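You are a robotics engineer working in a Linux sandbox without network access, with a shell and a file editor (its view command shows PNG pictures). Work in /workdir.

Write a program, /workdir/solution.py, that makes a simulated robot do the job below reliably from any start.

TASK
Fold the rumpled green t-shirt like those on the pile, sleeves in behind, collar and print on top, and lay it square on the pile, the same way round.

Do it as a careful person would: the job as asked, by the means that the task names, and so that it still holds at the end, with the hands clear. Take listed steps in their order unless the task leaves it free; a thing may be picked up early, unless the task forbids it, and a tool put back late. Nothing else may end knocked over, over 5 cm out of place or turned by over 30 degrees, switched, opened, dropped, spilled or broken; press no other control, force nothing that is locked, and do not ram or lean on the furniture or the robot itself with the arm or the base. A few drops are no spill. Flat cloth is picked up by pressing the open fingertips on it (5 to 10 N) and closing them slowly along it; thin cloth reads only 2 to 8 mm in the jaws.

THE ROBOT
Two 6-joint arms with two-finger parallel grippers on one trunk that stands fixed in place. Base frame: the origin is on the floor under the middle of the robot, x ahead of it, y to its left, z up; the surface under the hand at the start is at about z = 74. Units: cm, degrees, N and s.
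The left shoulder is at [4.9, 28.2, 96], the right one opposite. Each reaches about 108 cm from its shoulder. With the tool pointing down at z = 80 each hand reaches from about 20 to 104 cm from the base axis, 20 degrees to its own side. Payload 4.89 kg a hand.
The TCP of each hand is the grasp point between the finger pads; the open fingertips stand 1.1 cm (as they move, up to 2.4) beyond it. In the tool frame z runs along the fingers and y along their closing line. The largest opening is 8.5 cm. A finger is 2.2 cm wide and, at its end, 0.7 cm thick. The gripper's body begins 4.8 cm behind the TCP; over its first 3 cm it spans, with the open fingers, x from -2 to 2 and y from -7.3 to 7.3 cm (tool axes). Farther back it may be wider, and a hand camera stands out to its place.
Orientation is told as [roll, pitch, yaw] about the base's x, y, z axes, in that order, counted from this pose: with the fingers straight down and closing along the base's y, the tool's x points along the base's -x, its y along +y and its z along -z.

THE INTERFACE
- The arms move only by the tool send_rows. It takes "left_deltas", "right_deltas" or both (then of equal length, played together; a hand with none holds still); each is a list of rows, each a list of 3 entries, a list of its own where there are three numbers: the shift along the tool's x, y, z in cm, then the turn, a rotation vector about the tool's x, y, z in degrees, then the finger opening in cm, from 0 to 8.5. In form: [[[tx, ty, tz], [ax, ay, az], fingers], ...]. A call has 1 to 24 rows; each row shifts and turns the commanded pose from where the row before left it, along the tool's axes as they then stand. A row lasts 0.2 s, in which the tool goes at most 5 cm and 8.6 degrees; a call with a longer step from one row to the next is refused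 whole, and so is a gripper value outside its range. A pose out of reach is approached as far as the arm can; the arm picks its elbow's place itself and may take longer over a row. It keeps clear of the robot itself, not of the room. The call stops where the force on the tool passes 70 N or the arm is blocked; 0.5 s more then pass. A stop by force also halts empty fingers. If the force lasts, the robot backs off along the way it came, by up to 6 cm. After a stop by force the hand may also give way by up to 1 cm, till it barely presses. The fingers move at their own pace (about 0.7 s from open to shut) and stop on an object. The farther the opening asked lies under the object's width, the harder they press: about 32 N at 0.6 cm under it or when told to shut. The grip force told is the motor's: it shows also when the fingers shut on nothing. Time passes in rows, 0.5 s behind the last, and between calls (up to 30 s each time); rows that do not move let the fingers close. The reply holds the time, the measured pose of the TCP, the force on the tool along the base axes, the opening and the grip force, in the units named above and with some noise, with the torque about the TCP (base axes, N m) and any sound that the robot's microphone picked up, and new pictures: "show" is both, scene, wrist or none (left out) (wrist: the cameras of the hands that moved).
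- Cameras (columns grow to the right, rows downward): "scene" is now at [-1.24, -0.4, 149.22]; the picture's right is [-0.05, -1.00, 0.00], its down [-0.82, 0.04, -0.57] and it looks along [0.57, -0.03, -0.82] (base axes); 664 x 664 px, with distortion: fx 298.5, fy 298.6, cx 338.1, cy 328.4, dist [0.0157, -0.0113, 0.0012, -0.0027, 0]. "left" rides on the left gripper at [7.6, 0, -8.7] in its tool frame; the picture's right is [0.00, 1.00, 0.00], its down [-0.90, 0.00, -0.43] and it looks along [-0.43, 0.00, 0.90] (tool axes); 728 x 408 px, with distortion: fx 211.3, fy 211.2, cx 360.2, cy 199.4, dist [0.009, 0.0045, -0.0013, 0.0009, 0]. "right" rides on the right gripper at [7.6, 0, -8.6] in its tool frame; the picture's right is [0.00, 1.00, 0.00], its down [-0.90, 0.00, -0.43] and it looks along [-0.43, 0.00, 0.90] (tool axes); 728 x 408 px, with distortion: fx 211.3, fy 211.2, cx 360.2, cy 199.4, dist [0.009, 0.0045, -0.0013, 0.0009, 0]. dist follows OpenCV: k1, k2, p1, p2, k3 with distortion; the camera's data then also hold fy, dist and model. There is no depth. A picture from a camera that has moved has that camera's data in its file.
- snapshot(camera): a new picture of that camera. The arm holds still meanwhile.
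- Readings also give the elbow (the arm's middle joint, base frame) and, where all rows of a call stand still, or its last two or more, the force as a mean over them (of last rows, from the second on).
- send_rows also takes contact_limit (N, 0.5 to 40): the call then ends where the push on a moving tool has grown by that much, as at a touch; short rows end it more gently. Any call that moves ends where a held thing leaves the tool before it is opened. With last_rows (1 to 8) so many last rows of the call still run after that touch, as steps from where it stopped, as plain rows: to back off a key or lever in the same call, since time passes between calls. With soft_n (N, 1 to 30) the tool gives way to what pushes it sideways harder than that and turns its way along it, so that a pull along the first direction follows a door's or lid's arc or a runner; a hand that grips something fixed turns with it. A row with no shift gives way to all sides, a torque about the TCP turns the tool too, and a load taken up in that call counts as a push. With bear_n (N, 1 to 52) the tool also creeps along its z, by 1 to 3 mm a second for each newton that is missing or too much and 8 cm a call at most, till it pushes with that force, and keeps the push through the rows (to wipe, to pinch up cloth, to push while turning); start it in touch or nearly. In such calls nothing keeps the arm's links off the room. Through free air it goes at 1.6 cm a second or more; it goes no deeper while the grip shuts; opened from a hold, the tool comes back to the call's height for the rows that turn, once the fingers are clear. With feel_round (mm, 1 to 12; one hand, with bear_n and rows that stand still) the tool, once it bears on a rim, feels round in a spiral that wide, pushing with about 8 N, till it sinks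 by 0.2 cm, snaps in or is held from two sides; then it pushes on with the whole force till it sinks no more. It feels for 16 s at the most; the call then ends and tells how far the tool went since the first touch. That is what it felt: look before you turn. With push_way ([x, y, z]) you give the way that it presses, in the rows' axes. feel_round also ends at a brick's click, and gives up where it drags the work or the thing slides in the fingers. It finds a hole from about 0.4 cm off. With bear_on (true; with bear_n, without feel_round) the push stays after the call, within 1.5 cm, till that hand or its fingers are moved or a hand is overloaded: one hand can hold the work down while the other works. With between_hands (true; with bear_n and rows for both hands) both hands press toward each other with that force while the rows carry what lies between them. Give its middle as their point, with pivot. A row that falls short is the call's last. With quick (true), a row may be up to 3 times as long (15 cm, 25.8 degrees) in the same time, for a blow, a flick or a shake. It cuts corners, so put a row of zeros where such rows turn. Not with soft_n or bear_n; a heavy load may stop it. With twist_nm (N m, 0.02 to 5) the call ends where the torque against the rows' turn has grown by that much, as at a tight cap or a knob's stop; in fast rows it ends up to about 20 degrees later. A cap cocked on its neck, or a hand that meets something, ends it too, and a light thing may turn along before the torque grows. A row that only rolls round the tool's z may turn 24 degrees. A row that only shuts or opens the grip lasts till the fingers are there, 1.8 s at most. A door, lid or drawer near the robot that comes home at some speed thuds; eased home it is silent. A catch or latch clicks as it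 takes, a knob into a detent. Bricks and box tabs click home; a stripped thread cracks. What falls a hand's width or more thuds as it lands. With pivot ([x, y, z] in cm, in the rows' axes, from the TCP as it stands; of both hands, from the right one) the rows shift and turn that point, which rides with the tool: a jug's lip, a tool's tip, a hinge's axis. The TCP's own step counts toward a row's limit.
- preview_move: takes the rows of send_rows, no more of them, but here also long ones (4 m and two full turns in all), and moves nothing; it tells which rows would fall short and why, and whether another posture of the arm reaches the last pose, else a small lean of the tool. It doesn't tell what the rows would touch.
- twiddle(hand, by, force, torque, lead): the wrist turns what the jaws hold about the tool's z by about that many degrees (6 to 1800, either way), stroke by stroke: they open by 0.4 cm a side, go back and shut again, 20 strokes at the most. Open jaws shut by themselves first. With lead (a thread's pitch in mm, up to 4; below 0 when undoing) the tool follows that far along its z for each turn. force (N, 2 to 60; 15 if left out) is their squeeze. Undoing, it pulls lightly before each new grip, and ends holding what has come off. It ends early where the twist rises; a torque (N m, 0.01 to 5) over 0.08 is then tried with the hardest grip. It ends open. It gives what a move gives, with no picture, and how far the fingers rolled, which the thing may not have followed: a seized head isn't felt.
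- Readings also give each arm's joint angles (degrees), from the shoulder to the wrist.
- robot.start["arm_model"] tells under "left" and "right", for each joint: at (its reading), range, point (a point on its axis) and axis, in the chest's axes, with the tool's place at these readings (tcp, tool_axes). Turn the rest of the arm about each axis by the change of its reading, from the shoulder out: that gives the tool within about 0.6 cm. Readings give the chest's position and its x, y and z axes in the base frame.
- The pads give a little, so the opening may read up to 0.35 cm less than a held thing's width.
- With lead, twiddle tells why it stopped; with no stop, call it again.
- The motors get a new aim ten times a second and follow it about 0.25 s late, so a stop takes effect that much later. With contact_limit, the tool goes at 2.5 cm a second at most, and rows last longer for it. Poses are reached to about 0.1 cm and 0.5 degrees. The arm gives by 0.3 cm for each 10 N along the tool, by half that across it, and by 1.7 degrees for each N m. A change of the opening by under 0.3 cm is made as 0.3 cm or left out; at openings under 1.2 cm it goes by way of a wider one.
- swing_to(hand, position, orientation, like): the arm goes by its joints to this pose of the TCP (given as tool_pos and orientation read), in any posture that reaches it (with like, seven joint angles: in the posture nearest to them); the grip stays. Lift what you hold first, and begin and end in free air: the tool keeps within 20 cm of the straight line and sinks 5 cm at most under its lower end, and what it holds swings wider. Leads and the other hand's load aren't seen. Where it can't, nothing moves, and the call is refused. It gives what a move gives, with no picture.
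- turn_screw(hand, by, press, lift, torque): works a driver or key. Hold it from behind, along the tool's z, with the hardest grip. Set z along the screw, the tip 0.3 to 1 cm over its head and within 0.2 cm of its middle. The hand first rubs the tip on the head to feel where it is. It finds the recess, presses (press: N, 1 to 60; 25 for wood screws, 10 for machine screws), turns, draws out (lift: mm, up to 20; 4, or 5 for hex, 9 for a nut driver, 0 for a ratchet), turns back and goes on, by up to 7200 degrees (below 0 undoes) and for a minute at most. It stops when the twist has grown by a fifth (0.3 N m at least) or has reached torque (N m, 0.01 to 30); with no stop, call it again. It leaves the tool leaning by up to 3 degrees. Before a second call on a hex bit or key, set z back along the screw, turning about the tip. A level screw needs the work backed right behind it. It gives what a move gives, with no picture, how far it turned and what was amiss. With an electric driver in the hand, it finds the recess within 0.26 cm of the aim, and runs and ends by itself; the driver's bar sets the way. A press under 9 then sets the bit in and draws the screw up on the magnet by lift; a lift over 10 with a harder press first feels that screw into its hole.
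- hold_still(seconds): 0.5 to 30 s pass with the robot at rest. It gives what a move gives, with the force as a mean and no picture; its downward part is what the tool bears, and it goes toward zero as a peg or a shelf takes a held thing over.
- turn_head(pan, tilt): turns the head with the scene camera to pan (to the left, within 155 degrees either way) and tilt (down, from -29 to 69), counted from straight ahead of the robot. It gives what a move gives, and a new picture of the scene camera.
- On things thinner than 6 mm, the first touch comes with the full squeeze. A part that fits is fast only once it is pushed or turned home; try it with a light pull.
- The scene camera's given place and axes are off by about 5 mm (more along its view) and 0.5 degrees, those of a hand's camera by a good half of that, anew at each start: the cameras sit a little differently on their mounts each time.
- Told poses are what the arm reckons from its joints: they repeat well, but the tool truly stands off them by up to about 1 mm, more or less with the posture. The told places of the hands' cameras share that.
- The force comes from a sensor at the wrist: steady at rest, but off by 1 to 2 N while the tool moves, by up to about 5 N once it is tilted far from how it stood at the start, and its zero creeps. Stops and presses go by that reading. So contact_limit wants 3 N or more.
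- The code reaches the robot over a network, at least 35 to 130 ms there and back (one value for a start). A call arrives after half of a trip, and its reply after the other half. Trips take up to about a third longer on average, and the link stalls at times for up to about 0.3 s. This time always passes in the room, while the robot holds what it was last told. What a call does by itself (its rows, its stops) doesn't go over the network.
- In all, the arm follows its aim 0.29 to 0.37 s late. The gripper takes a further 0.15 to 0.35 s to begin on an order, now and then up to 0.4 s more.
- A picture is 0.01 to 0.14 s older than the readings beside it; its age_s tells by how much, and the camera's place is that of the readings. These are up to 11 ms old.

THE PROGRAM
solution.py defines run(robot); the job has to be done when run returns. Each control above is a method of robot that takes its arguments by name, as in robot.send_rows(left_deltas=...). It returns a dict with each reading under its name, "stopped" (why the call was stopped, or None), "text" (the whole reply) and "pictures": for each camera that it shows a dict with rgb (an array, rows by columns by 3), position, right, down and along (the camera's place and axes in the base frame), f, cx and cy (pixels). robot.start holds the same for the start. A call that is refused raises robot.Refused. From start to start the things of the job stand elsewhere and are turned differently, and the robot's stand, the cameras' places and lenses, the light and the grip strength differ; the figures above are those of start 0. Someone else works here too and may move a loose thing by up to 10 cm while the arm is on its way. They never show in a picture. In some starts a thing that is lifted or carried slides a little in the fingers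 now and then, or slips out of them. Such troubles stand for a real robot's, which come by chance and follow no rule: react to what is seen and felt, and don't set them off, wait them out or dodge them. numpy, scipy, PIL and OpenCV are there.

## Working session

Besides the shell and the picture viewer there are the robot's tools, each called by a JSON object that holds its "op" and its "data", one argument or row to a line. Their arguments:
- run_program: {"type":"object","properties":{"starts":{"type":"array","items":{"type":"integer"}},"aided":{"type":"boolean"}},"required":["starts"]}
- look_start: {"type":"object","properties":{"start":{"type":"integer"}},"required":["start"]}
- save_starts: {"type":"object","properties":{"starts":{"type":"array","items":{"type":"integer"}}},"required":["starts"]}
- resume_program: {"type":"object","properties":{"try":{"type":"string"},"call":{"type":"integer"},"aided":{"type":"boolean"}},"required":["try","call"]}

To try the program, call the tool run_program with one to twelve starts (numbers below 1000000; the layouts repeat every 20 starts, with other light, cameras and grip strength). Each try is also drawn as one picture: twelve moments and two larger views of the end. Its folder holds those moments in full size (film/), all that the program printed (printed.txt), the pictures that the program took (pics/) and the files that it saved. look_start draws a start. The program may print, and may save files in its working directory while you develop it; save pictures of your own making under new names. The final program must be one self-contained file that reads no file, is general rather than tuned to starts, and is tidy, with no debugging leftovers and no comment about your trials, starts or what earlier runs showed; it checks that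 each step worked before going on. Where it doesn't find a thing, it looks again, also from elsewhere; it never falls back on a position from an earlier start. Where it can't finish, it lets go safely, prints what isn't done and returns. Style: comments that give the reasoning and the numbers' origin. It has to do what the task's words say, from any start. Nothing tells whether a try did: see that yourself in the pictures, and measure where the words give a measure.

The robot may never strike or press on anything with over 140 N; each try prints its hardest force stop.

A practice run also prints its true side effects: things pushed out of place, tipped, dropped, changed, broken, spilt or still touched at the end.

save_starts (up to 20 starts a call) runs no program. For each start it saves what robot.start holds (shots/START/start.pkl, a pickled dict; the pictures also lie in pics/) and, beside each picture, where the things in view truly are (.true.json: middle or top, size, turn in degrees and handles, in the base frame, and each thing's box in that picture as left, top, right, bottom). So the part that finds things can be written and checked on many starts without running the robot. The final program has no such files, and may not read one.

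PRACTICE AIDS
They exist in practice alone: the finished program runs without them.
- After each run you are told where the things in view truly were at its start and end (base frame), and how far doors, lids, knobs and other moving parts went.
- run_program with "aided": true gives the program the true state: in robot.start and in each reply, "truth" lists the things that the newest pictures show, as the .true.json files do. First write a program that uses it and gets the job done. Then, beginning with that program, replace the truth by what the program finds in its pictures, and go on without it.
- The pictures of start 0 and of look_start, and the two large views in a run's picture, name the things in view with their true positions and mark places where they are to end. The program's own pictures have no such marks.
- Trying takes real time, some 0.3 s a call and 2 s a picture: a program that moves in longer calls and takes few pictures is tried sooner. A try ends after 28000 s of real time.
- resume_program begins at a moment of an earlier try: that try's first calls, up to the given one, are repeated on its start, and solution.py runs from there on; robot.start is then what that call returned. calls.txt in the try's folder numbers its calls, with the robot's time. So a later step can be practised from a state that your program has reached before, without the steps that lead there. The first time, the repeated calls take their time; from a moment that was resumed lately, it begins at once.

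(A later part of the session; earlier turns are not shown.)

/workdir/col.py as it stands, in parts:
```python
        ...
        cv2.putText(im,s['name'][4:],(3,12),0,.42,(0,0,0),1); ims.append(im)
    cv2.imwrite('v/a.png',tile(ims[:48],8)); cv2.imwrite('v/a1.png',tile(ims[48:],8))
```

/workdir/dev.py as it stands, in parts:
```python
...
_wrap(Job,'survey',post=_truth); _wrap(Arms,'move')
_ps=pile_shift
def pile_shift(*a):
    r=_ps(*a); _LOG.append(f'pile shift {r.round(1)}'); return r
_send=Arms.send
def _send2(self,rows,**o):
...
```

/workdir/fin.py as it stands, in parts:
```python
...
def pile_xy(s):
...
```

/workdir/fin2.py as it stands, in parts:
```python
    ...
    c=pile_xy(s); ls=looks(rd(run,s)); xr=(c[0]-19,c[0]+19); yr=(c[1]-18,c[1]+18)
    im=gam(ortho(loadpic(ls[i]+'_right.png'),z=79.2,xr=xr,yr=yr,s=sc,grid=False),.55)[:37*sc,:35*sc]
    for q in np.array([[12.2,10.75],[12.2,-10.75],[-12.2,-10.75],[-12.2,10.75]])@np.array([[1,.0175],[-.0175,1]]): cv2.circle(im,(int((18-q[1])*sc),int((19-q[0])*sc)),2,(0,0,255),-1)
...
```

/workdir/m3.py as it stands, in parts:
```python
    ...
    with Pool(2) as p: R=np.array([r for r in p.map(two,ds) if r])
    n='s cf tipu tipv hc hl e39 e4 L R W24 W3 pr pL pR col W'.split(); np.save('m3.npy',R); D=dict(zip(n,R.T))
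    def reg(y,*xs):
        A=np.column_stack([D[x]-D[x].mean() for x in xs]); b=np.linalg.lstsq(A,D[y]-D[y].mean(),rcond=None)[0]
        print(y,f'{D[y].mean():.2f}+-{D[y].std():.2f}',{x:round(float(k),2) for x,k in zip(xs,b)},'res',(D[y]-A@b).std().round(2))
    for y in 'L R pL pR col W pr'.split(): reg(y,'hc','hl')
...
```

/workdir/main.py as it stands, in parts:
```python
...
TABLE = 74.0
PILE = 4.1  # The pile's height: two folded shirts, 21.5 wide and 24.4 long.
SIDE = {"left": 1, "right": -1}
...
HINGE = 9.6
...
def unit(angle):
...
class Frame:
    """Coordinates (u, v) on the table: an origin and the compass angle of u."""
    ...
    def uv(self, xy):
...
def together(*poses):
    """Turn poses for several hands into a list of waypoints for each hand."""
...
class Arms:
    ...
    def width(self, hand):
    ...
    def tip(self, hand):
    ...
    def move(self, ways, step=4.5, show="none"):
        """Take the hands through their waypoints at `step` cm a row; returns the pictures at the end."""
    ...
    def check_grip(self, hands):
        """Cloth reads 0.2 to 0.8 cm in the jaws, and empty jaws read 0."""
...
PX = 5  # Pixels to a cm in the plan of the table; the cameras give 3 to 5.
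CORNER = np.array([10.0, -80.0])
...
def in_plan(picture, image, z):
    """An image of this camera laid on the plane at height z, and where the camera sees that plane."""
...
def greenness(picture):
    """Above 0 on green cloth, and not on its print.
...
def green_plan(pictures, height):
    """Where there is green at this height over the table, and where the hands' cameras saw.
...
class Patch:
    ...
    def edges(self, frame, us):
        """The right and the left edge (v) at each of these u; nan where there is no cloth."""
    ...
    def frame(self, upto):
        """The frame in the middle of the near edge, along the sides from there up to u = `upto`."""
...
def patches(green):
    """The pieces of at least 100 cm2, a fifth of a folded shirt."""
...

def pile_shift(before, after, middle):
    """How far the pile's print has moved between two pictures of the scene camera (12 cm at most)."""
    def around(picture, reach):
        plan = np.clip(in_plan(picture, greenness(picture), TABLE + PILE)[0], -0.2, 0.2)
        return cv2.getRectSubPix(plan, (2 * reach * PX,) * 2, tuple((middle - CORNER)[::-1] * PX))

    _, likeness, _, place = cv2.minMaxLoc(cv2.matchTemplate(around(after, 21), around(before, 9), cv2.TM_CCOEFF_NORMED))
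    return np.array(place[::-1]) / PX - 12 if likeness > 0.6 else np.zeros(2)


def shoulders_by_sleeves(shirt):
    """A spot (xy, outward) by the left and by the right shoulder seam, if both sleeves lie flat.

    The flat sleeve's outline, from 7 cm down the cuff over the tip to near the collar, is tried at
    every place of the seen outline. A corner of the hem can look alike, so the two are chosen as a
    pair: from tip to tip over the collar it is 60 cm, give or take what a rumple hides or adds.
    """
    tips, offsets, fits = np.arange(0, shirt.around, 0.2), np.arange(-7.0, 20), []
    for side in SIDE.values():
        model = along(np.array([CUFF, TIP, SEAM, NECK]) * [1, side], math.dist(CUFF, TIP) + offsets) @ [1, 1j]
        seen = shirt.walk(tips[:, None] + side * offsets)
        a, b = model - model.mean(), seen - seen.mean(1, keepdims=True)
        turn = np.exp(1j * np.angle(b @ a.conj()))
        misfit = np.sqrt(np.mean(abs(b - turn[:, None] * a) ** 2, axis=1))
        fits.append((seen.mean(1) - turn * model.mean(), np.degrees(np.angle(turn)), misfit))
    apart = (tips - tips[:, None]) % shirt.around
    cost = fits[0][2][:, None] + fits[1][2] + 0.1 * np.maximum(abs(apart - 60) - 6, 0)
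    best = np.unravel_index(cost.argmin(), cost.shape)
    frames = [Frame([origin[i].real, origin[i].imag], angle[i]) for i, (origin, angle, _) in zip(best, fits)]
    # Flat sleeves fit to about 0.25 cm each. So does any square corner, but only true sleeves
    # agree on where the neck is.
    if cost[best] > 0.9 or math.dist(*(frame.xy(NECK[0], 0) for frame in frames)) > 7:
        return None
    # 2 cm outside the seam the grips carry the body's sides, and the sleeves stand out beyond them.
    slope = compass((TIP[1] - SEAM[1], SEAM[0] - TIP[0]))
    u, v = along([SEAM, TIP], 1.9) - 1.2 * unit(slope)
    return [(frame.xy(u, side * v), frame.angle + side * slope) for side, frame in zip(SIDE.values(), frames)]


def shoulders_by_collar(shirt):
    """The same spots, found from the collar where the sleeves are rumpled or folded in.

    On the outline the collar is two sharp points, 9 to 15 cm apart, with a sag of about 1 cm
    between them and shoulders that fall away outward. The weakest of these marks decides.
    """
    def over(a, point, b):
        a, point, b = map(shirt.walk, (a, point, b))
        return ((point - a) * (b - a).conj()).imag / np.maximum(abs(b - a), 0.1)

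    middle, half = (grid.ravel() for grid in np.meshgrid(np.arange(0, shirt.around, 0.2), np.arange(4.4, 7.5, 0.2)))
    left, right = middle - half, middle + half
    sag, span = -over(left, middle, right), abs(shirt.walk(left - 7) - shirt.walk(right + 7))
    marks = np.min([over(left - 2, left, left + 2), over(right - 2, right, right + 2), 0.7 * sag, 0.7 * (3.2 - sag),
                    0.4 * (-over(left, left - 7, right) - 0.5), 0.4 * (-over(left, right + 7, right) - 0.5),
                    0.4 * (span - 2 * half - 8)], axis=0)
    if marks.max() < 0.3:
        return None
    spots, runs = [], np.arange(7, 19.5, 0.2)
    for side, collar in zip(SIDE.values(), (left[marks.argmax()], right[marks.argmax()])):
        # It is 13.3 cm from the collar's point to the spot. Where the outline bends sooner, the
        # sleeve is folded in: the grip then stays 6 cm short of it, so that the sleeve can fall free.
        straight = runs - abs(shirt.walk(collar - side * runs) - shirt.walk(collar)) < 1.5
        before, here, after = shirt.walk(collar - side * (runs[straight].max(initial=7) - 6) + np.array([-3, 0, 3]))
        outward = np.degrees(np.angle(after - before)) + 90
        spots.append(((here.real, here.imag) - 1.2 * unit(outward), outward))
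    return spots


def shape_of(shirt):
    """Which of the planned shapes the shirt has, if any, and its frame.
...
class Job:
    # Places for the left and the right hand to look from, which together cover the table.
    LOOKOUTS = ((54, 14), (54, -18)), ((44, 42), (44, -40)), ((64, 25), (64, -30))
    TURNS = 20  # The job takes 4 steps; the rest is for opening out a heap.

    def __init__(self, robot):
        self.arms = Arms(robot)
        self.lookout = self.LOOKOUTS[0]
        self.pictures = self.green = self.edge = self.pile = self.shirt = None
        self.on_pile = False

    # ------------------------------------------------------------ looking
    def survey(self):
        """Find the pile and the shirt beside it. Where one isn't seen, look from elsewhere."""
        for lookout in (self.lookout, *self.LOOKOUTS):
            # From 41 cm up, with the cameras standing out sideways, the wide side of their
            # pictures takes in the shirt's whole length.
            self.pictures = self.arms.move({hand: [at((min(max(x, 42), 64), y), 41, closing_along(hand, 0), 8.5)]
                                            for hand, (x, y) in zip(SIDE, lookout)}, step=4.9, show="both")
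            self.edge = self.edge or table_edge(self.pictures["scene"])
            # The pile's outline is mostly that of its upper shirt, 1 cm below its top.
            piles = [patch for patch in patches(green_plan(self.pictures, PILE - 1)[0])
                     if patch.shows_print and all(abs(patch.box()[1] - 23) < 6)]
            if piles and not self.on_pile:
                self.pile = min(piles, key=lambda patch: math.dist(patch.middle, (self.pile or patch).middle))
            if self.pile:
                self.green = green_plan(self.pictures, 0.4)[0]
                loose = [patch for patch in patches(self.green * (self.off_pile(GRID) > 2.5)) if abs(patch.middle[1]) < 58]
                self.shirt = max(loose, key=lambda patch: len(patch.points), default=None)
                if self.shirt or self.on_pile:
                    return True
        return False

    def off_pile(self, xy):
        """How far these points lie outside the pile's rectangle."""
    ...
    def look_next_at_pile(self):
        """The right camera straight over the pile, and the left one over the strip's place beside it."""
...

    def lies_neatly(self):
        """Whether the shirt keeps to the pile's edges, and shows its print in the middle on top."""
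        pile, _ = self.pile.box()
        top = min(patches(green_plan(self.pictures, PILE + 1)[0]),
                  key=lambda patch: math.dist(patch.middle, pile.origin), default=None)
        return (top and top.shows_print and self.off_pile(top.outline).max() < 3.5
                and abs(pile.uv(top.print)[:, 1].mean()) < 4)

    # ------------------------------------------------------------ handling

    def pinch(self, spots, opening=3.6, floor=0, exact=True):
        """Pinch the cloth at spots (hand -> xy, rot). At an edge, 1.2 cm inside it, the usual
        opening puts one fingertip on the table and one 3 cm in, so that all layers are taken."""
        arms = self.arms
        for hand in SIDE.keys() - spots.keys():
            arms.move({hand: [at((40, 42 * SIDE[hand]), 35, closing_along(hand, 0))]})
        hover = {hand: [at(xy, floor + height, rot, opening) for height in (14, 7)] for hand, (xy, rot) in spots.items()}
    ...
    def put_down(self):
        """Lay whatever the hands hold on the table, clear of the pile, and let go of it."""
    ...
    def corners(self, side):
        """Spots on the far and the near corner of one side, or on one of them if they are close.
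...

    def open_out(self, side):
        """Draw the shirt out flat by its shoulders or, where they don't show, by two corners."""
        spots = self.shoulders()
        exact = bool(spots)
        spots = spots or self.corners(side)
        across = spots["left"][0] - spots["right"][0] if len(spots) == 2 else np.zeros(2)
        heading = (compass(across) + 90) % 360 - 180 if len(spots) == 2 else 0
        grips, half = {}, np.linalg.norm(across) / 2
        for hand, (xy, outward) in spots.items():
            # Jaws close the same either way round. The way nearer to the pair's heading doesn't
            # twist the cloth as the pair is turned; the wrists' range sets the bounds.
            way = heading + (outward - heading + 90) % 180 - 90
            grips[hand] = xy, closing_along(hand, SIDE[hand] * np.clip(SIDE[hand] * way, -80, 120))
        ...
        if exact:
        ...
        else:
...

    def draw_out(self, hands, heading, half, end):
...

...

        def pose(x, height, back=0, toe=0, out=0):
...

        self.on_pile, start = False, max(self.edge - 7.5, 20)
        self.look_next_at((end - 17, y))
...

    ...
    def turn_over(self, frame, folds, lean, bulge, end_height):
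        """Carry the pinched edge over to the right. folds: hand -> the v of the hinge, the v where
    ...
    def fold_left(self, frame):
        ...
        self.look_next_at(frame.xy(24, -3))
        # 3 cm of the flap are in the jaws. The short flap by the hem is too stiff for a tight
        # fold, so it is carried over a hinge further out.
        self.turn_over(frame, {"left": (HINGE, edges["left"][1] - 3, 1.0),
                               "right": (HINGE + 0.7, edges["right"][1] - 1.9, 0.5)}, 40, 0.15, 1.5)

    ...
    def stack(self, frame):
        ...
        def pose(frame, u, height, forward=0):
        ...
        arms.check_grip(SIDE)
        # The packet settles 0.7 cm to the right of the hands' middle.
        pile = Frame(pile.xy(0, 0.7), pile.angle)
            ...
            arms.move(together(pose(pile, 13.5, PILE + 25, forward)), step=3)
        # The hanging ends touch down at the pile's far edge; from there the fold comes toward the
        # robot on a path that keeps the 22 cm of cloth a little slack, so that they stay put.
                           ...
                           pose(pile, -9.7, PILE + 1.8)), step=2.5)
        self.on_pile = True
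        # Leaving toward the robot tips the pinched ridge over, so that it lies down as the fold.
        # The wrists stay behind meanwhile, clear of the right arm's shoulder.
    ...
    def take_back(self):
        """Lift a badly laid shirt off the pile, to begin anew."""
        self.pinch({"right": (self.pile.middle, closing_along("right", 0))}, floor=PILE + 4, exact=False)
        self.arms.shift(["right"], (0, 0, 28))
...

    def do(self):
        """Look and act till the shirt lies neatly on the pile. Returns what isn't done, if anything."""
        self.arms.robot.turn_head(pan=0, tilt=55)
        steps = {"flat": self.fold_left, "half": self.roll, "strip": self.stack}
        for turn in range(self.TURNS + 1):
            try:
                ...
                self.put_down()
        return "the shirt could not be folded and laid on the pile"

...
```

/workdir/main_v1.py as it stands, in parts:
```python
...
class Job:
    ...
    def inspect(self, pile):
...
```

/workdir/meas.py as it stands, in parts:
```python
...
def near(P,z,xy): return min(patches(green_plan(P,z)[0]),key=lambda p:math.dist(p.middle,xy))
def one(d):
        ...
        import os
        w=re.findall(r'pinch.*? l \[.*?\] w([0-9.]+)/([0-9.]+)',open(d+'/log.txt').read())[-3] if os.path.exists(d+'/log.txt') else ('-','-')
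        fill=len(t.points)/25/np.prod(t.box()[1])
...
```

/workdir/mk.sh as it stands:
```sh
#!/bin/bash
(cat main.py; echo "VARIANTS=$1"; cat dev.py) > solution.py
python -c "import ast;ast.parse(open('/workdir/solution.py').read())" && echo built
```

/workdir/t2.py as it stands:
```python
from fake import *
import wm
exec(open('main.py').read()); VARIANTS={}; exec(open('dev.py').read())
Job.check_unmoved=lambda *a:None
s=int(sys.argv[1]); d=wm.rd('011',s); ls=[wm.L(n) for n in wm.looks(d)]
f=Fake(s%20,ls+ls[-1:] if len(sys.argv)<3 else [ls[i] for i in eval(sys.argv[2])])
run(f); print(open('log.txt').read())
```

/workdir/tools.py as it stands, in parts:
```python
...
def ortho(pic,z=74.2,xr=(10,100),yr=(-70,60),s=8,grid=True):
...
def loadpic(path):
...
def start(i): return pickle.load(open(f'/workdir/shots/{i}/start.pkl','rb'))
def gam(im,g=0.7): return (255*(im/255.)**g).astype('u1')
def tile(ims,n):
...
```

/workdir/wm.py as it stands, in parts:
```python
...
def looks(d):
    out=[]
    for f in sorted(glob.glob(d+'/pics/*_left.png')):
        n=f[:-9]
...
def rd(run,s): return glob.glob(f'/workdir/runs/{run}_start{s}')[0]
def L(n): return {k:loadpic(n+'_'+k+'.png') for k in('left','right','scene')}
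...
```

View /workdir/v/a.png

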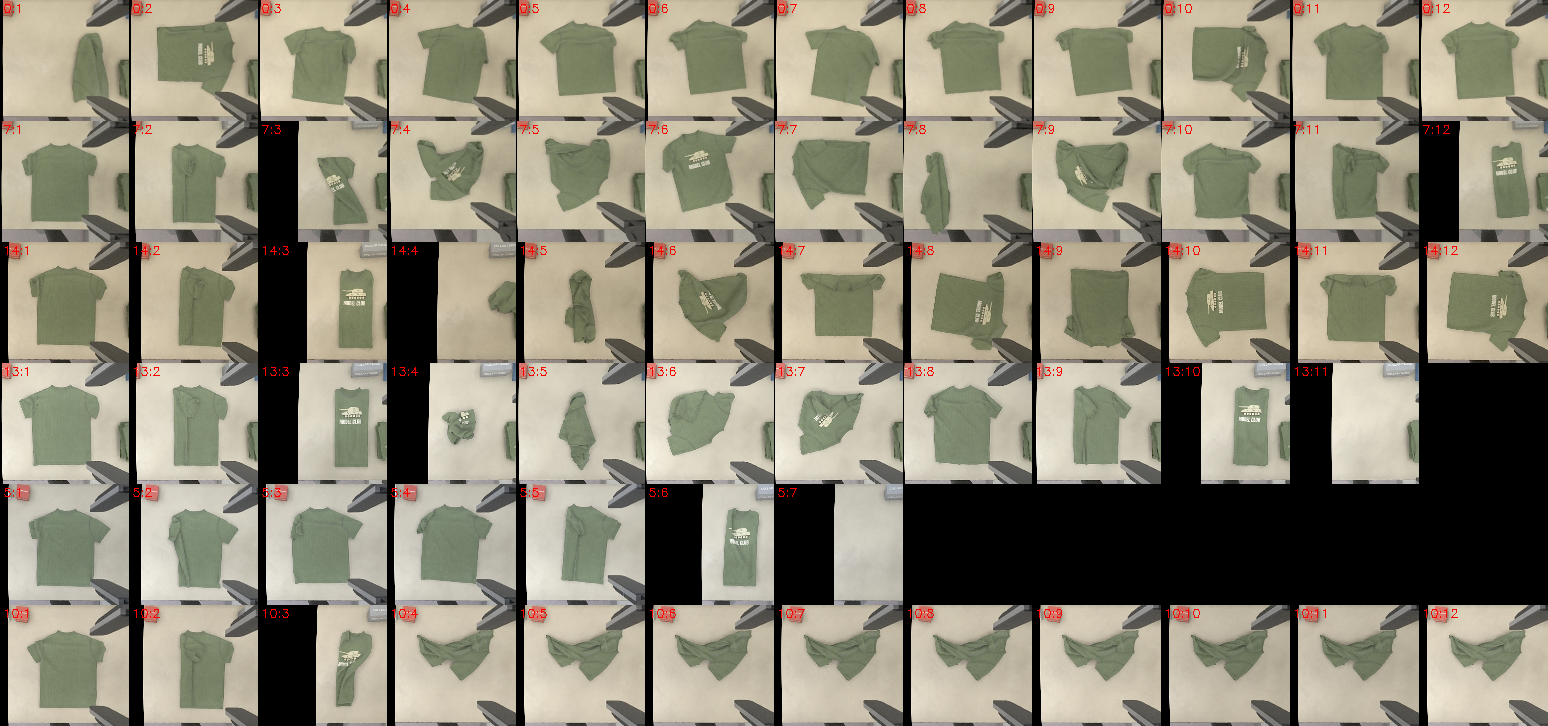

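```bash
cd /workdir && python ext.py 019 && cat > col5.py <<'E'
import pickle,sys
from main import *
from wm import *
S={s['name']:s for s in pickle.load(open(f'v/st{sys.argv[1]}.pkl','rb'))}; ims=[]; sc=4.2
def px(xy): return (int((42-xy[1])*sc),int((88-xy[0])*sc))
for n in sys.argv[2].split(','):
    a,k=n.split(':'); s=S[f'{sys.argv[1]}_{n}']; im=gam(ortho(loadpic(looks(rd(sys.argv[1],a))[int(k)]+'_left.png'),z=74.4,xr=(22,88),yr=(-28,42),s=sc,grid=False),.6)
    c=shoulders_by_sleeves(s['shirt']) or shoulders_by_collar(s['shirt']) or []
    for xy,o in c: cv2.line(im,px(xy),px(xy+4*unit(o)),(0,0,255),1); cv2.circle(im,px(xy),2,(0,0,255),-1)
    cv2.putText(im,n+(f' d{math.dist(c[0][0],c[1][0]):.1f}' if c else '')+f' {shape_of(s["shirt"])[0]}',(3,12),0,.45,(0,0,0),1); ims.append(im)
cv2.imwrite('v/a1.png',tile(ims,5))
E
python col5.py 019 0:2,0:3,0:4,0:5,0:6,0:7,0:10,0:11,0:12,14:10,14:11,5:2,5:3,5:4,13:8; grep release runs/019_start0/log.txt | cut -c1-60; python - <<'E'
from fin import *
ims=[]
for s in (2,5,13,19,3):
    c=pile_xy(s); ls=looks(rd('019',s)); sc=7
    im=gam(ortho(loadpic(ls[-1]+'_right.png'),z=79.2,xr=(c[0]-19,c[0]+19),yr=(c[1]-18,c[1]+18),s=sc,grid=False),.55)
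    for q in np.array([[12.2,10.75],[12.2,-10.75],[-12.2,-10.75],[-12.2,10.75]]): cv2.circle(im,(int((18-q[1])*sc),int((19-q[0])*sc)),2,(0,0,255),-1)
    cv2.putText(im,f'{s}',(4,14),0,.5,(0,0,255),1); ims.append(im)
cv2.imwrite('v/a.png',tile(ims,5))
E
```

```text
[c9 30s/369] release F[-0.5, 0.8] l [70.9, 23.8, 1.1] w0.0/2
[c19 59s/680] release F[-0.8, 1.6] l [73.9, 26.6, 1.0] w0.24
[c29 88s/1061] release F[-6.8, 6.8] l [70.9, 23.0, 1.3] w0.2
[c39 123s/1513] release F[-3.9, 4.1] l [70.8, 24.7, 1.2] w0.
[c49 151s/1750] release F[-3.9, 4.6] l [70.8, 24.4, 1.2] w0.
[c59 180s/1938] release F[-3.1, 3.1] l [70.8, 24.7, 1.2] w0.
[c69 207s/2161] release F[-5.3, 6.0] l [70.9, 21.2, 1.3] w0.
[c79 242s/2513] release F[-5.8, 5.5] l [70.9, 24.5, 1.4] w0.
[c89 272s/2682] release F[-0.6, 0.7] l [70.9, 24.4, 1.1] w0.
[c99 305s/2907] release F[-1.0, 0.6] l [73.8, 23.5, 1.0] w0.
[c109 334s/3183] release F[-0.5, 0.8] l [70.9, 24.5, 1.1] w0
[c119 363s/3338] release F[0.2, 0.8] l [71.0, 24.8, 1.2] w0.
```

View /workdir/v/a1.png

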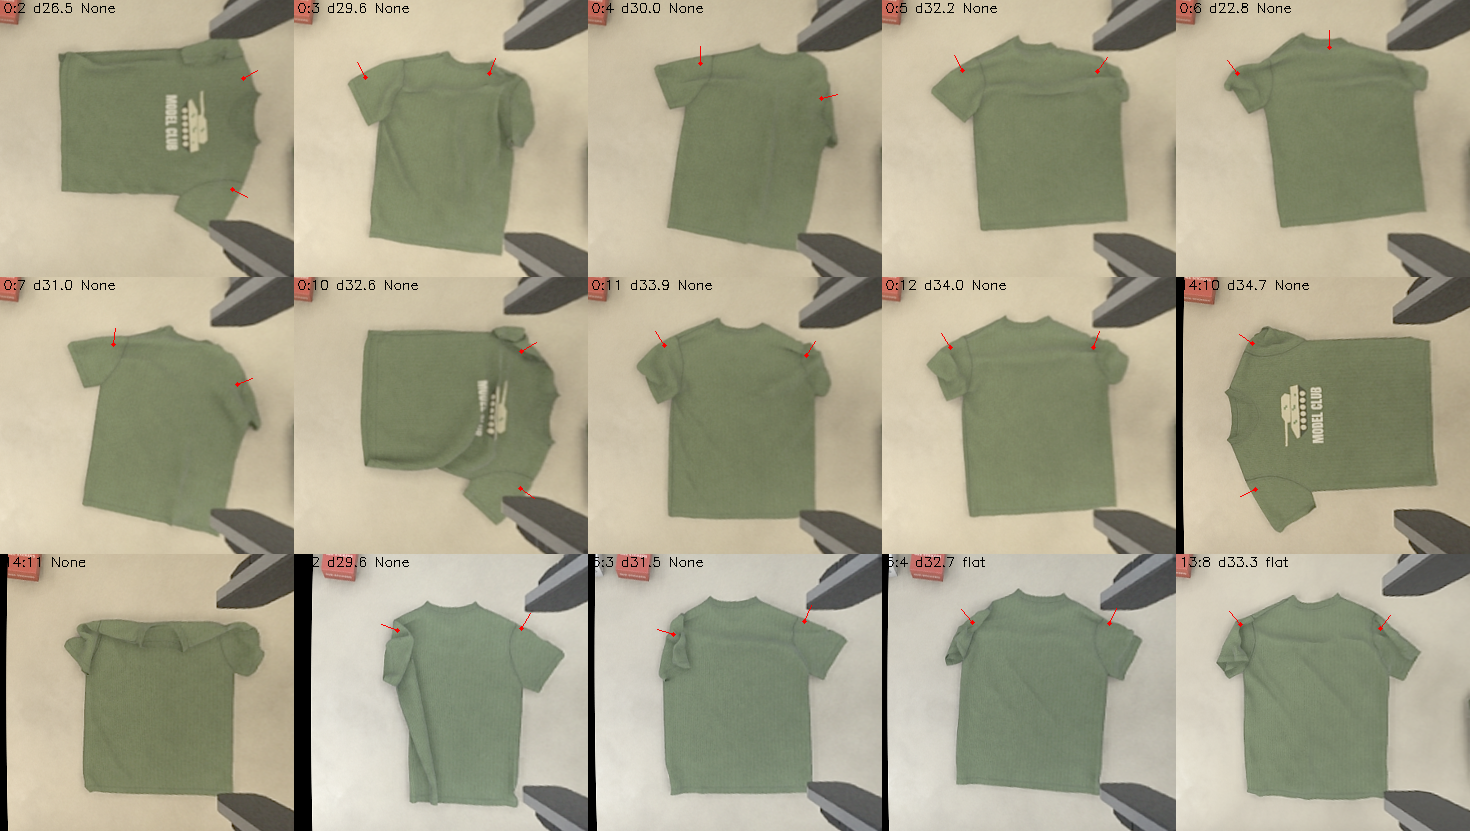

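View /workdir/v/a.png

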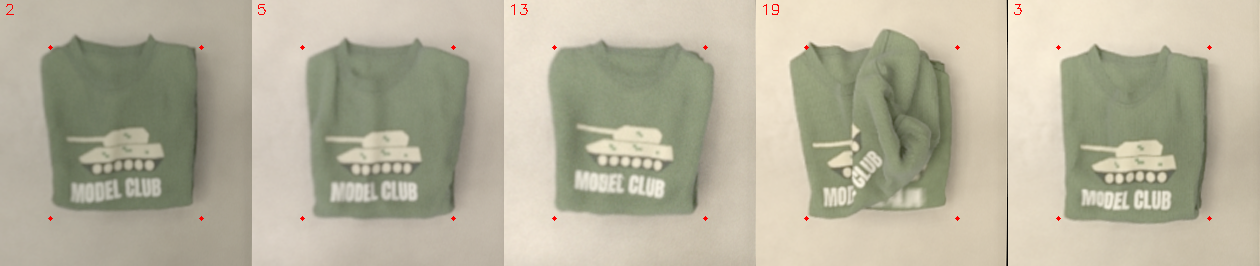

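```bash
cd /workdir && cat > neat.py <<'E'
import sys,glob
from wm import *
from main import *
from fin import pile_xy
from multiprocessing import Pool
def match(before,after,middle,rise,blur):
    def around(picture,reach,z):
        plan=cv2.GaussianBlur(np.clip(in_plan(picture,greenness(picture),TABLE+z)[0],-.2,.2),(0,0),blur)
        return cv2.getRectSubPix(plan,(2*reach*PX,)*2,tuple((middle-CORNER)[::-1]*PX))
    _,l,_,p=cv2.minMaxLoc(cv2.matchTemplate(around(after,21,PILE+rise),around(before,9,PILE),cv2.TM_CCOEFF_NORMED))
    return [l,*(np.array(p[::-1])/PX-12)]
def one(d):
    s=int(d.split('start')[1]); ls=looks(d)
    if len(ls)<5 or (d[5:8]=='019' and s not in(2,5,13,19,3)): return None
    a,b=L(ls[-3 if (d[5:8],s)==('019',3) else -2]),L(ls[-1]); c=pile_xy(s)
    return [int(d[5:8]),s]+match(a['right'],b['right'],c,2.8,1)+match(a['right'],b['right'],c,2.8,3)+match(a['scene'],b['scene'],c,2.8,3)
if __name__=='__main__':
    with Pool(2) as p: R=np.array([r for r in p.map(one,sorted(sum((glob.glob(f'runs/{r}_*') for r in sys.argv[1:]),[]))) if r])
    np.set_printoptions(suppress=True,linewidth=150); N=R[R[:,0]!=19]
    print(N.min(0).round(2),N.mean(0).round(2),N.max(0).round(2),R[R[:,0]==19].round(2),sep='\n')
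E
python neat.py 011 016 018 019
```

```text
[11.   21.    0.85  0.2  -1.2   0.9   0.2  -1.    0.76 -0.4  -0.8 ]
[15.36 67.39  0.94  1.05  0.51  0.97  1.02  0.42  0.9   0.76  0.75]
[18.   99.    0.97  2.    1.8   0.99  2.    1.6   0.97  1.8   2.4 ]
[[19.   13.    0.92  2.    0.6   0.96  2.    0.6   0.8   1.4   0.2 ]
 [19.   19.    0.51 -9.4   0.6   0.6  -9.2   0.    0.66  0.    2.6 ]
 [19.    2.    0.96  1.2   1.    0.98  1.2   1.    0.83  1.    0.8 ]
 [19.    3.    0.94  0.6   0.4   0.97  0.6   0.2   0.92  0.4   0.8 ]
 [19.    5.    0.93  1.4   0.6   0.96  1.4   0.6   0.94  1.    1.2 ]]
```

```bash
cd /workdir && python - <<'E'
from wm import *
ims=[]
for s in (0,2,7,10,13,14,19,3):
    d=rd('019',s); fs=sorted(glob.glob(d+'/pics/*_scene.png')); fs=[f for f in fs if not glob.glob(f.replace('scene','left')) and int(f[-13:-10])>2]
    fs=[f for f in fs if glob.glob(f[:-13]+f'{int(f[-13:-10])+1:03d}_left.png')]
    if not fs: continue
    f=fs[0]; ims.append(gam(ortho(loadpic(f),z=74.6,xr=(35,90),yr=(-20,35),s=4,grid=False),.6))
    ims.append(gam(ortho(loadpic(f[:-13]+f'{int(f[-13:-10])+1:03d}_left.png'),z=74.6,xr=(35,90),yr=(-20,35),s=4,grid=False),.6))
cv2.imwrite('v/a.png',tile(ims,7 if len(ims)==14 else 6))
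E
```

```text
(no output)
```

View /workdir/v/a.png

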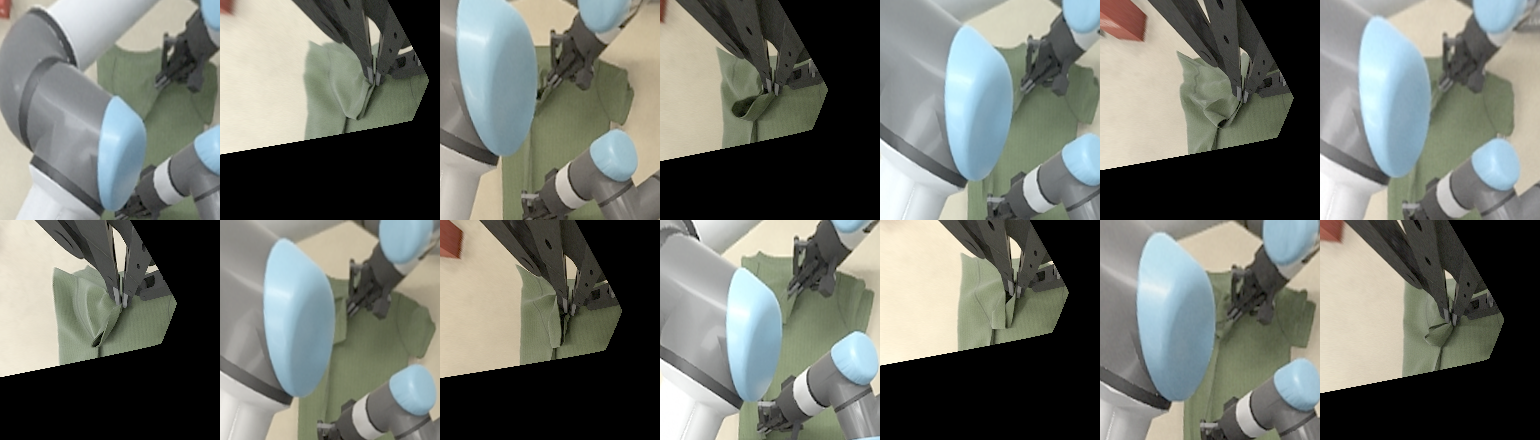

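```bash
cd /workdir && cat > hold.py <<'E'
from meas import *
for d in sorted(sum((glob.glob(f'runs/{r}_*') for r in sys.argv[1:]),[])):
    ls=looks(d); num=[int(n[-3:]) for n in ls]
    for f in sorted(glob.glob(d+'/pics/*_left.png')):
        k=int(f[-12:-9])
        if glob.glob(f.replace('left','right')) or k>num[-1]: continue
        i=max(j for j in range(len(num)) if num[j]<k)
        fl=near(L(ls[i]),.4,(55,8)); F=fl.frame(25); h=near(L(ls[i+1]),.4,(55,8)); p=loadpic(f); out=[]
        for z in (.4,1.):
            g,seen=green_plan({'left':p},z); pt=max(patches(g),key=lambda q:len(q.points)); out+=pt.edges(F,[33,37,41])[1].round(1).tolist()
        print(d[5:],k,out,'final',h.edges(F,[33,37,41])[1].round(1).tolist(),'tip',F.uv(fl.points)[np.argmax(F.uv(fl.points)@unit(82))].round(1))
E
python hold.py 019
```

```text
019_start10 24 [10.5, 11.9, nan, 9.3, 10.3, nan] final [10.1, 10.3, 10.7] tip [36.8 25.1]
019_start13 24 [11.1, 13.3, 14.0, 9.9, 11.9, 12.4] final [9.7, 9.7, 9.8] tip [38.9 25.4]
019_start13 116 [10.9, nan, nan, 10.1, nan, nan] final [10.1, 9.9, 10.0] tip [31.8 23.3]Traceback (most recent call last):
  File "/workdir/hold.py", line 10, in <module>
    g,seen=green_plan({'left':p},z); pt=max(patches(g),key=lambda q:len(q.points)); out+=pt.edges(F,[33,37,41])[1].round(1).tolist()
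                                        ~~~^^^^^^^^^^^^^^^^^^^^^^^^^^^^^^^^^^^^^^^
ValueError: max() iterable argument is empty
```

```bash
cd /workdir && cat > m4.py <<'E'
from meas import *
import os
def two(d):
    ls=looks(d)
    if len(ls)<3: return None
    try:
        fl=near(L(ls[1]),.4,(55,8)); sh,f=shape_of(fl); h=near(L(ls[2]),.4,(55,8)); sh2,g=shape_of(h)
        if sh!='flat' or sh2!='half': return None
    except Exception: return None
    pts=f.uv(fl.points); tip=pts[np.argmax(pts@unit(82))]; w=np.nan
    if os.path.exists(d+'/log.txt'):
        m=re.findall(r'pinch.*? l \[.*?\] w([0-9.]+)/([0-9.]+)',open(d+'/log.txt').read()); w=float(m[1][0])
    out=pts[pts[:,1]>18]; area=len(out)/25
    return [int(d.split('start')[1]),tip[0],tip[1],w,area,fl.edges(f,[41])[1,0],fl.edges(f,[32])[1,0],h.edges(f,[39,40,41])[1].mean(),h.edges(f,[24])[1,0]]
if __name__=='__main__':
    ds=sorted(sum((glob.glob(f'runs/{r}_*') for r in sys.argv[1:]),[]))
    with Pool(2) as p: R=np.array([r for r in p.map(two,ds) if r])
    n='s tipu tipv w area l41 l32 hl h24'.split()
    def reg(y,*xs):
        D=dict(zip(n,R[np.isfinite(R[:,3])].T if 'w' in xs else R.T))
        A=np.column_stack([D[x]-D[x].mean() for x in xs]); Y=D[y]-D[y].mean(); b=np.linalg.lstsq(A,Y,rcond=None)[0]; H=A@np.linalg.pinv(A)
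        print(len(Y),y,f'{D[y].mean():.2f}+-{D[y].std():.2f}',{x:(round(float(k),2),round(float(D[x].mean()),2)) for x,k in zip(xs,b)},'loo',((Y-A@b)/(1-np.diag(H)-1/len(Y))).std().round(2))
    for xs in ('w','tipu','tipv','area','l41','l32','tipu tipv','tipu w','tipu tipv w','tipv area','tipv l32','tipv l41 l32','tipu tipv l41 l32'): reg('hl',*xs.split())
E
python m4.py 011 016 018 019
```

```text
30 hl 9.84+-0.73 {'w': (-4.88, 0.36)} loo 0.63
42 hl 9.79+-0.74 {'tipu': (0.19, 37.63)} loo 0.71
42 hl 9.79+-0.74 {'tipv': (0.14, 23.99)} loo 0.75
42 hl 9.79+-0.74 {'area': (0.02, 60.85)} loo 0.74
42 hl 9.79+-0.74 {'l41': (0.22, 20.14)} loo 0.74
42 hl 9.79+-0.74 {'l32': (0.1, 22.68)} loo 0.77
42 hl 9.79+-0.74 {'tipu': (0.19, 37.63), 'tipv': (0.13, 23.99)} loo 0.7
30 hl 9.84+-0.73 {'tipu': (0.27, 37.72), 'w': (-4.97, 0.36)} loo 0.46
30 hl 9.84+-0.73 {'tipu': (0.28, 37.72), 'tipv': (-0.03, 24.01), 'w': (-5.05, 0.36)} loo 0.47
42 hl 9.79+-0.74 {'tipv': (-0.05, 23.99), 'area': (0.02, 60.85)} loo 0.75
42 hl 9.79+-0.74 {'tipv': (0.41, 23.99), 'l32': (-0.53, 22.68)} loo 0.73
42 hl 9.79+-0.74 {'tipv': (0.38, 23.99), 'l41': (0.19, 20.14), 'l32': (-0.5, 22.68)} loo 0.73
42 hl 9.79+-0.74 {'tipu': (0.15, 37.63), 'tipv': (0.27, 23.99), 'l41': (0.05, 20.14), 'l32': (-0.28, 22.68)} loo 0.72
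```

```bash
cd /workdir && python - <<'E'
s=open('main.py').read()
def rep(a,b):
    global s
    assert s.count(a)==1,(s.count(a),a); s=s.replace(a,b)
a=s.index('def pile_shift'); b=s.index('def shoulders_by_sleeves')
s=s[:a]+'''def find_print(before, middle, after, height):
    """Take the print that the pictures `before` show on the pile, around `middle`, and seek it in
    those `after`, at this height and within 12 cm. Returns its new middle, or None."""
    def around(pictures, height, reach):
        plan = cv2.GaussianBlur(green_plan(pictures, height)[0].astype("f4"), (0, 0), 0.5 * PX)
        return cv2.getRectSubPix(plan, (2 * reach * PX,) * 2, tuple((middle - CORNER)[::-1] * PX))

    likeness = cv2.matchTemplate(around(after, height, 21), around(before, PILE, 9), cv2.TM_CCOEFF_NORMED)
    # A smooth print is 0.85 alike and more, a crumpled one about 0.5.
    if likeness.max() > 0.7:
        return middle + np.array(np.unravel_index(likeness.argmax(), likeness.shape)) / PX - 12


'''+s[b:]
rep("spots, runs = [], np.arange(7, 19.5, 0.2)","spots, runs = [], np.arange(7, 17.1, 0.2)")
rep('''        # It is 13.3 cm from the collar's point to the spot. Where the outline bends sooner, the
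        # sleeve is folded in: the grip then stays 6 cm short of it, so that the sleeve can fall free.
''','''        # It is 11 cm from the collar's point to the seam. Where the outline bends before 17, the
        # sleeve is folded in: the grip then stays 6 cm short of that, so that the sleeve can fall free.
''')
rep('"""The same spots, found from the collar where','"""Such spots, found from the collar where')
rep('''        self.pictures = self.green = self.edge = self.pile = self.shirt = None
        self.on_pile = False
''','''        self.pictures = self.green = self.edge = self.pile = self.shirt = None
        self.bare_pile = None  # The last look at the pile and its middle, while the shirt may be on it.
''')
rep("if piles and not self.on_pile:","if piles and not self.bare_pile:")
rep("if self.shirt or self.on_pile:","if self.shirt or self.bare_pile:")
rep("self.on_pile, start = False, max","self.bare_pile, start = None, max")
a=s.index('    def lies_neatly'); b=s.index('    # ------------------------------------------------------------ handling')
s=s[:a]+'''    def lies_neatly(self):
        """Whether the shirt keeps to the pile's edges, and shows a smooth print where the pile had
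        its own. The bars allow 1 cm for the cameras, as the shirt's height is known only roughly."""
        top = min(patches(green_plan(self.pictures, PILE + 1)[0]),
                  key=lambda patch: math.dist(patch.middle, self.pile.middle), default=None)
        middle = find_print(*self.bare_pile, self.pictures, PILE + 2.8)
        return (top and self.off_pile(top.outline).max() < 3.5
                and middle is not None and math.dist(middle, self.pile.middle) < 3.5)

'''+s[b:]
a=s.index("        # The packet settles 0.7"); b=s.index("        # The hanging ends touch down")
s=s[:a]+'''        self.bare_pile = self.pictures, self.pile.middle
        # The packet settles 0.7 cm to the right of the hands' middle.
        pile = Frame(pile.xy(0, 0.7), pile.angle)
        pictures = arms.move(together(pose(pile, 13.5, PILE + 25, forward)), step=3, show="scene")
        arms.check_grip(SIDE)
        # The pile may have been moved meanwhile. The same camera for both looks cancels its error.
        middle = find_print({"scene": self.pictures["scene"]}, self.pile.middle, {"scene": pictures["scene"]}, PILE)
        if middle is not None and math.dist(middle, self.pile.middle) > 0.7:
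            shift = middle - self.pile.middle
            self.pile.outline, self.pile.middle = self.pile.outline + shift, middle
            pile = Frame(pile.origin + shift, pile.angle)
            self.look_next_at_pile()
            arms.move(together(pose(pile, 13.5, PILE + 25, forward)), step=3)
'''+s[b:]
rep("        self.on_pile = True\n","")
rep("floor=PILE + 4","floor=PILE + 1")
rep('''        # 3 cm of the flap are in the jaws. The short flap by the hem is too stiff for a tight
        # fold, so it is carried over a hinge further out.
        self.turn_over(frame, {"left": (HINGE, edges["left"][1] - 3, 1.0),
''','''        # About 3 cm of the sleeve are in the jaws, which then read 0.36. A thicker reading means
        # that they hold more of it, and a tip that lies above u = 37.7 has slack behind it. The
        # factors are fitted to measured folds.
        slack = np.clip(0.45 * (tip[0] - 37.7) - 8 * (self.arms.width("left") - 0.36), -2, 2)
        # The short flap by the hem is too stiff for a tight fold, so its hinge is further out.
        self.turn_over(frame, {"left": (HINGE, edges["left"][1] - 3 + slack, 1.4),
''')
rep('''    def open_out(self, side):
        """Draw the shirt out flat by its shoulders or, where they don't show, by two corners."""
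        spots = self.shoulders()
        exact = bool(spots)
        spots = spots or self.corners(side)
''','''    def open_out(self, spots, exact):
        """Draw the shirt out by these spots: its shoulders (exact) or just some corners."""
''')
a=s.index("        for turn in range(self.TURNS + 1):"); b=s.index('        return "the shirt could not be folded')
s=s[:a]+'''        troubles = 0
        for turn in range(self.TURNS + 1):
            try:
                if not self.survey():
                    return "the shirt or the pile is not to be seen"
                if not self.shirt and self.lies_neatly():
                    return None
                if turn == self.TURNS:
                    break  # The look has left the hands open and high above the table.
                self.step(side=(-1) ** turn, stuck=troubles >= 2)
                troubles = 0
            except Trouble as why:
                print(f"Looking again: {why}.")
                troubles += 1
                self.put_down()
'''+s[b:]
rep('''        steps = {"flat": self.fold_left, "half": self.roll, "strip": self.stack}
''','')
rep('''    def do(self):
''','''    def step(self, side, stuck):
        """Do what the last look calls for. A step that keeps failing needs the shirt laid anew."""
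        if not self.shirt:
            return self.take_back()
        shape, frame = shape_of(self.shirt)
        if shape and not stuck:
            return {"flat": self.fold_left, "half": self.roll, "strip": self.stack}[shape](frame)
        shoulders = None if stuck else self.shoulders()
        self.open_out(shoulders or self.corners(side), exact=bool(shoulders))

    def do(self):
''')
rep("TURNS = 20 ","TURNS = 24 ")
open('main.py','w').write(s)
s=open('dev.py').read()
rep('''_ps=pile_shift
def pile_shift(*a):
    r=_ps(*a); _LOG.append(f'pile shift {r.round(1)}'); return r
''','''_ps=find_print
def find_print(*a):
    r=_ps(*a); _LOG.append(f'print shift {r if r is None else (r-a[1]).round(1)}'); return r
''')
open('dev.py','w').write(s)
E
cat > neat.py <<'E'
import sys,glob,inspect
from wm import *
from main import *
from multiprocessing import Pool
exec(inspect.getsource(find_print).replace('def find_print','def fp').replace('> 0.7','> -1').replace('return middle + np.array(np.unravel_index(likeness.argmax(), likeness.shape)) / PX - 12','return [likeness.max(),*(np.array(np.unravel_index(likeness.argmax(), likeness.shape)) / PX - 12)]'))
class R:
    def __init__(s): s.start=start(0)
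def one(d):
    s=int(d.split('start')[1]); ls=looks(d)
    if len(ls)<5 or (d[5:8]=='019' and s not in(2,5,13,19,3)): return None
    k=-3 if (d[5:8],s)==('019',3) else -2; a,b=L(ls[k]),L(ls[-1]); j=Job(R()); j.edge=20; j.arms.move=lambda *x,**k:a; j.survey(); c=j.pile.middle
    fly=[f for f in sorted(glob.glob(d+'/pics/*_scene.png')) if int(ls[k][-3:])<int(f[-13:-10])<int(ls[k+1][-3:])]
    j.bare_pile=a,c; j.pictures=b
    return [int(d[5:8]),s]+fp(a,c,b,PILE+2.8)+(fp({'scene':a['scene']},c,{'scene':loadpic(fly[0])},PILE) if fly else [np.nan]*3)+[bool(j.lies_neatly())]
if __name__=='__main__':
    with Pool(2) as p: R=np.array([r for r in p.map(one,sorted(sum((glob.glob(f'runs/{r}_*') for r in sys.argv[1:]),[]))) if r])
    np.set_printoptions(suppress=True,linewidth=150); N=R[R[:,0]!=19]
    print(np.nanmin(N,0).round(2),np.nanmean(N,0).round(2),np.nanmax(N,0).round(2),R[R[:,0]==19].round(2),np.sort(N[:,5]).round(2),sep='\n')
E
python neat.py 011 016 018 019
```

```text
[11.   21.    0.89  0.2  -1.    0.81  0.   -0.2   1.  ]
[15.36 67.39  0.97  1.04  0.55  0.94  0.21  0.    1.  ]
[18.   99.    0.99  2.    1.8   0.98  0.6   0.2   1.  ]
[[19.   13.    0.95  2.    0.4   0.95  0.2   0.    1.  ]
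 [19.   19.    0.53  0.8   1.8   0.89  0.4   0.    0.  ]
 [19.    2.    0.98  1.2   1.    0.96  0.2   0.    1.  ]
 [19.    3.    0.98  0.6   0.4   0.83  0.6   0.    1.  ]
 [19.    5.    0.98  1.4   0.8   0.98  0.    0.    1.  ]]
[0.81 0.86 0.9  0.9  0.91 0.91 0.92 0.93 0.94 0.94 0.94 0.95 0.95 0.95 0.95 0.95 0.95 0.95 0.96 0.96 0.96 0.96 0.97 0.97 0.97 0.97 0.97 0.97 0.98
 0.98 0.98 0.98 0.98]
```

```bash
cd /workdir && sed -i 's/math.dist(middle, self.pile.middle) > 0.7:/math.dist(middle, self.pile.middle) > 1:/' main.py && python t2.py 24 > t2.out 2>&1; tail -6 t2.out | cut -c1-150; ./mk.sh "{}"
```

```text
[c30 63s/3] pile [ 48.2 -37.9] 0.0 [22.8 20.6] print [31.  -0.1]
[c33 70s/4] pinched F[0.0, 0.0] l [51.6, -6.7, 0.5] w0.4/0.0 r [51.7, -16.4, 0.5] w0.4/0.0
print shift [0. 0.]
print shift [ 0.8 -0.2]
[c41 86s/5] END None

built
```

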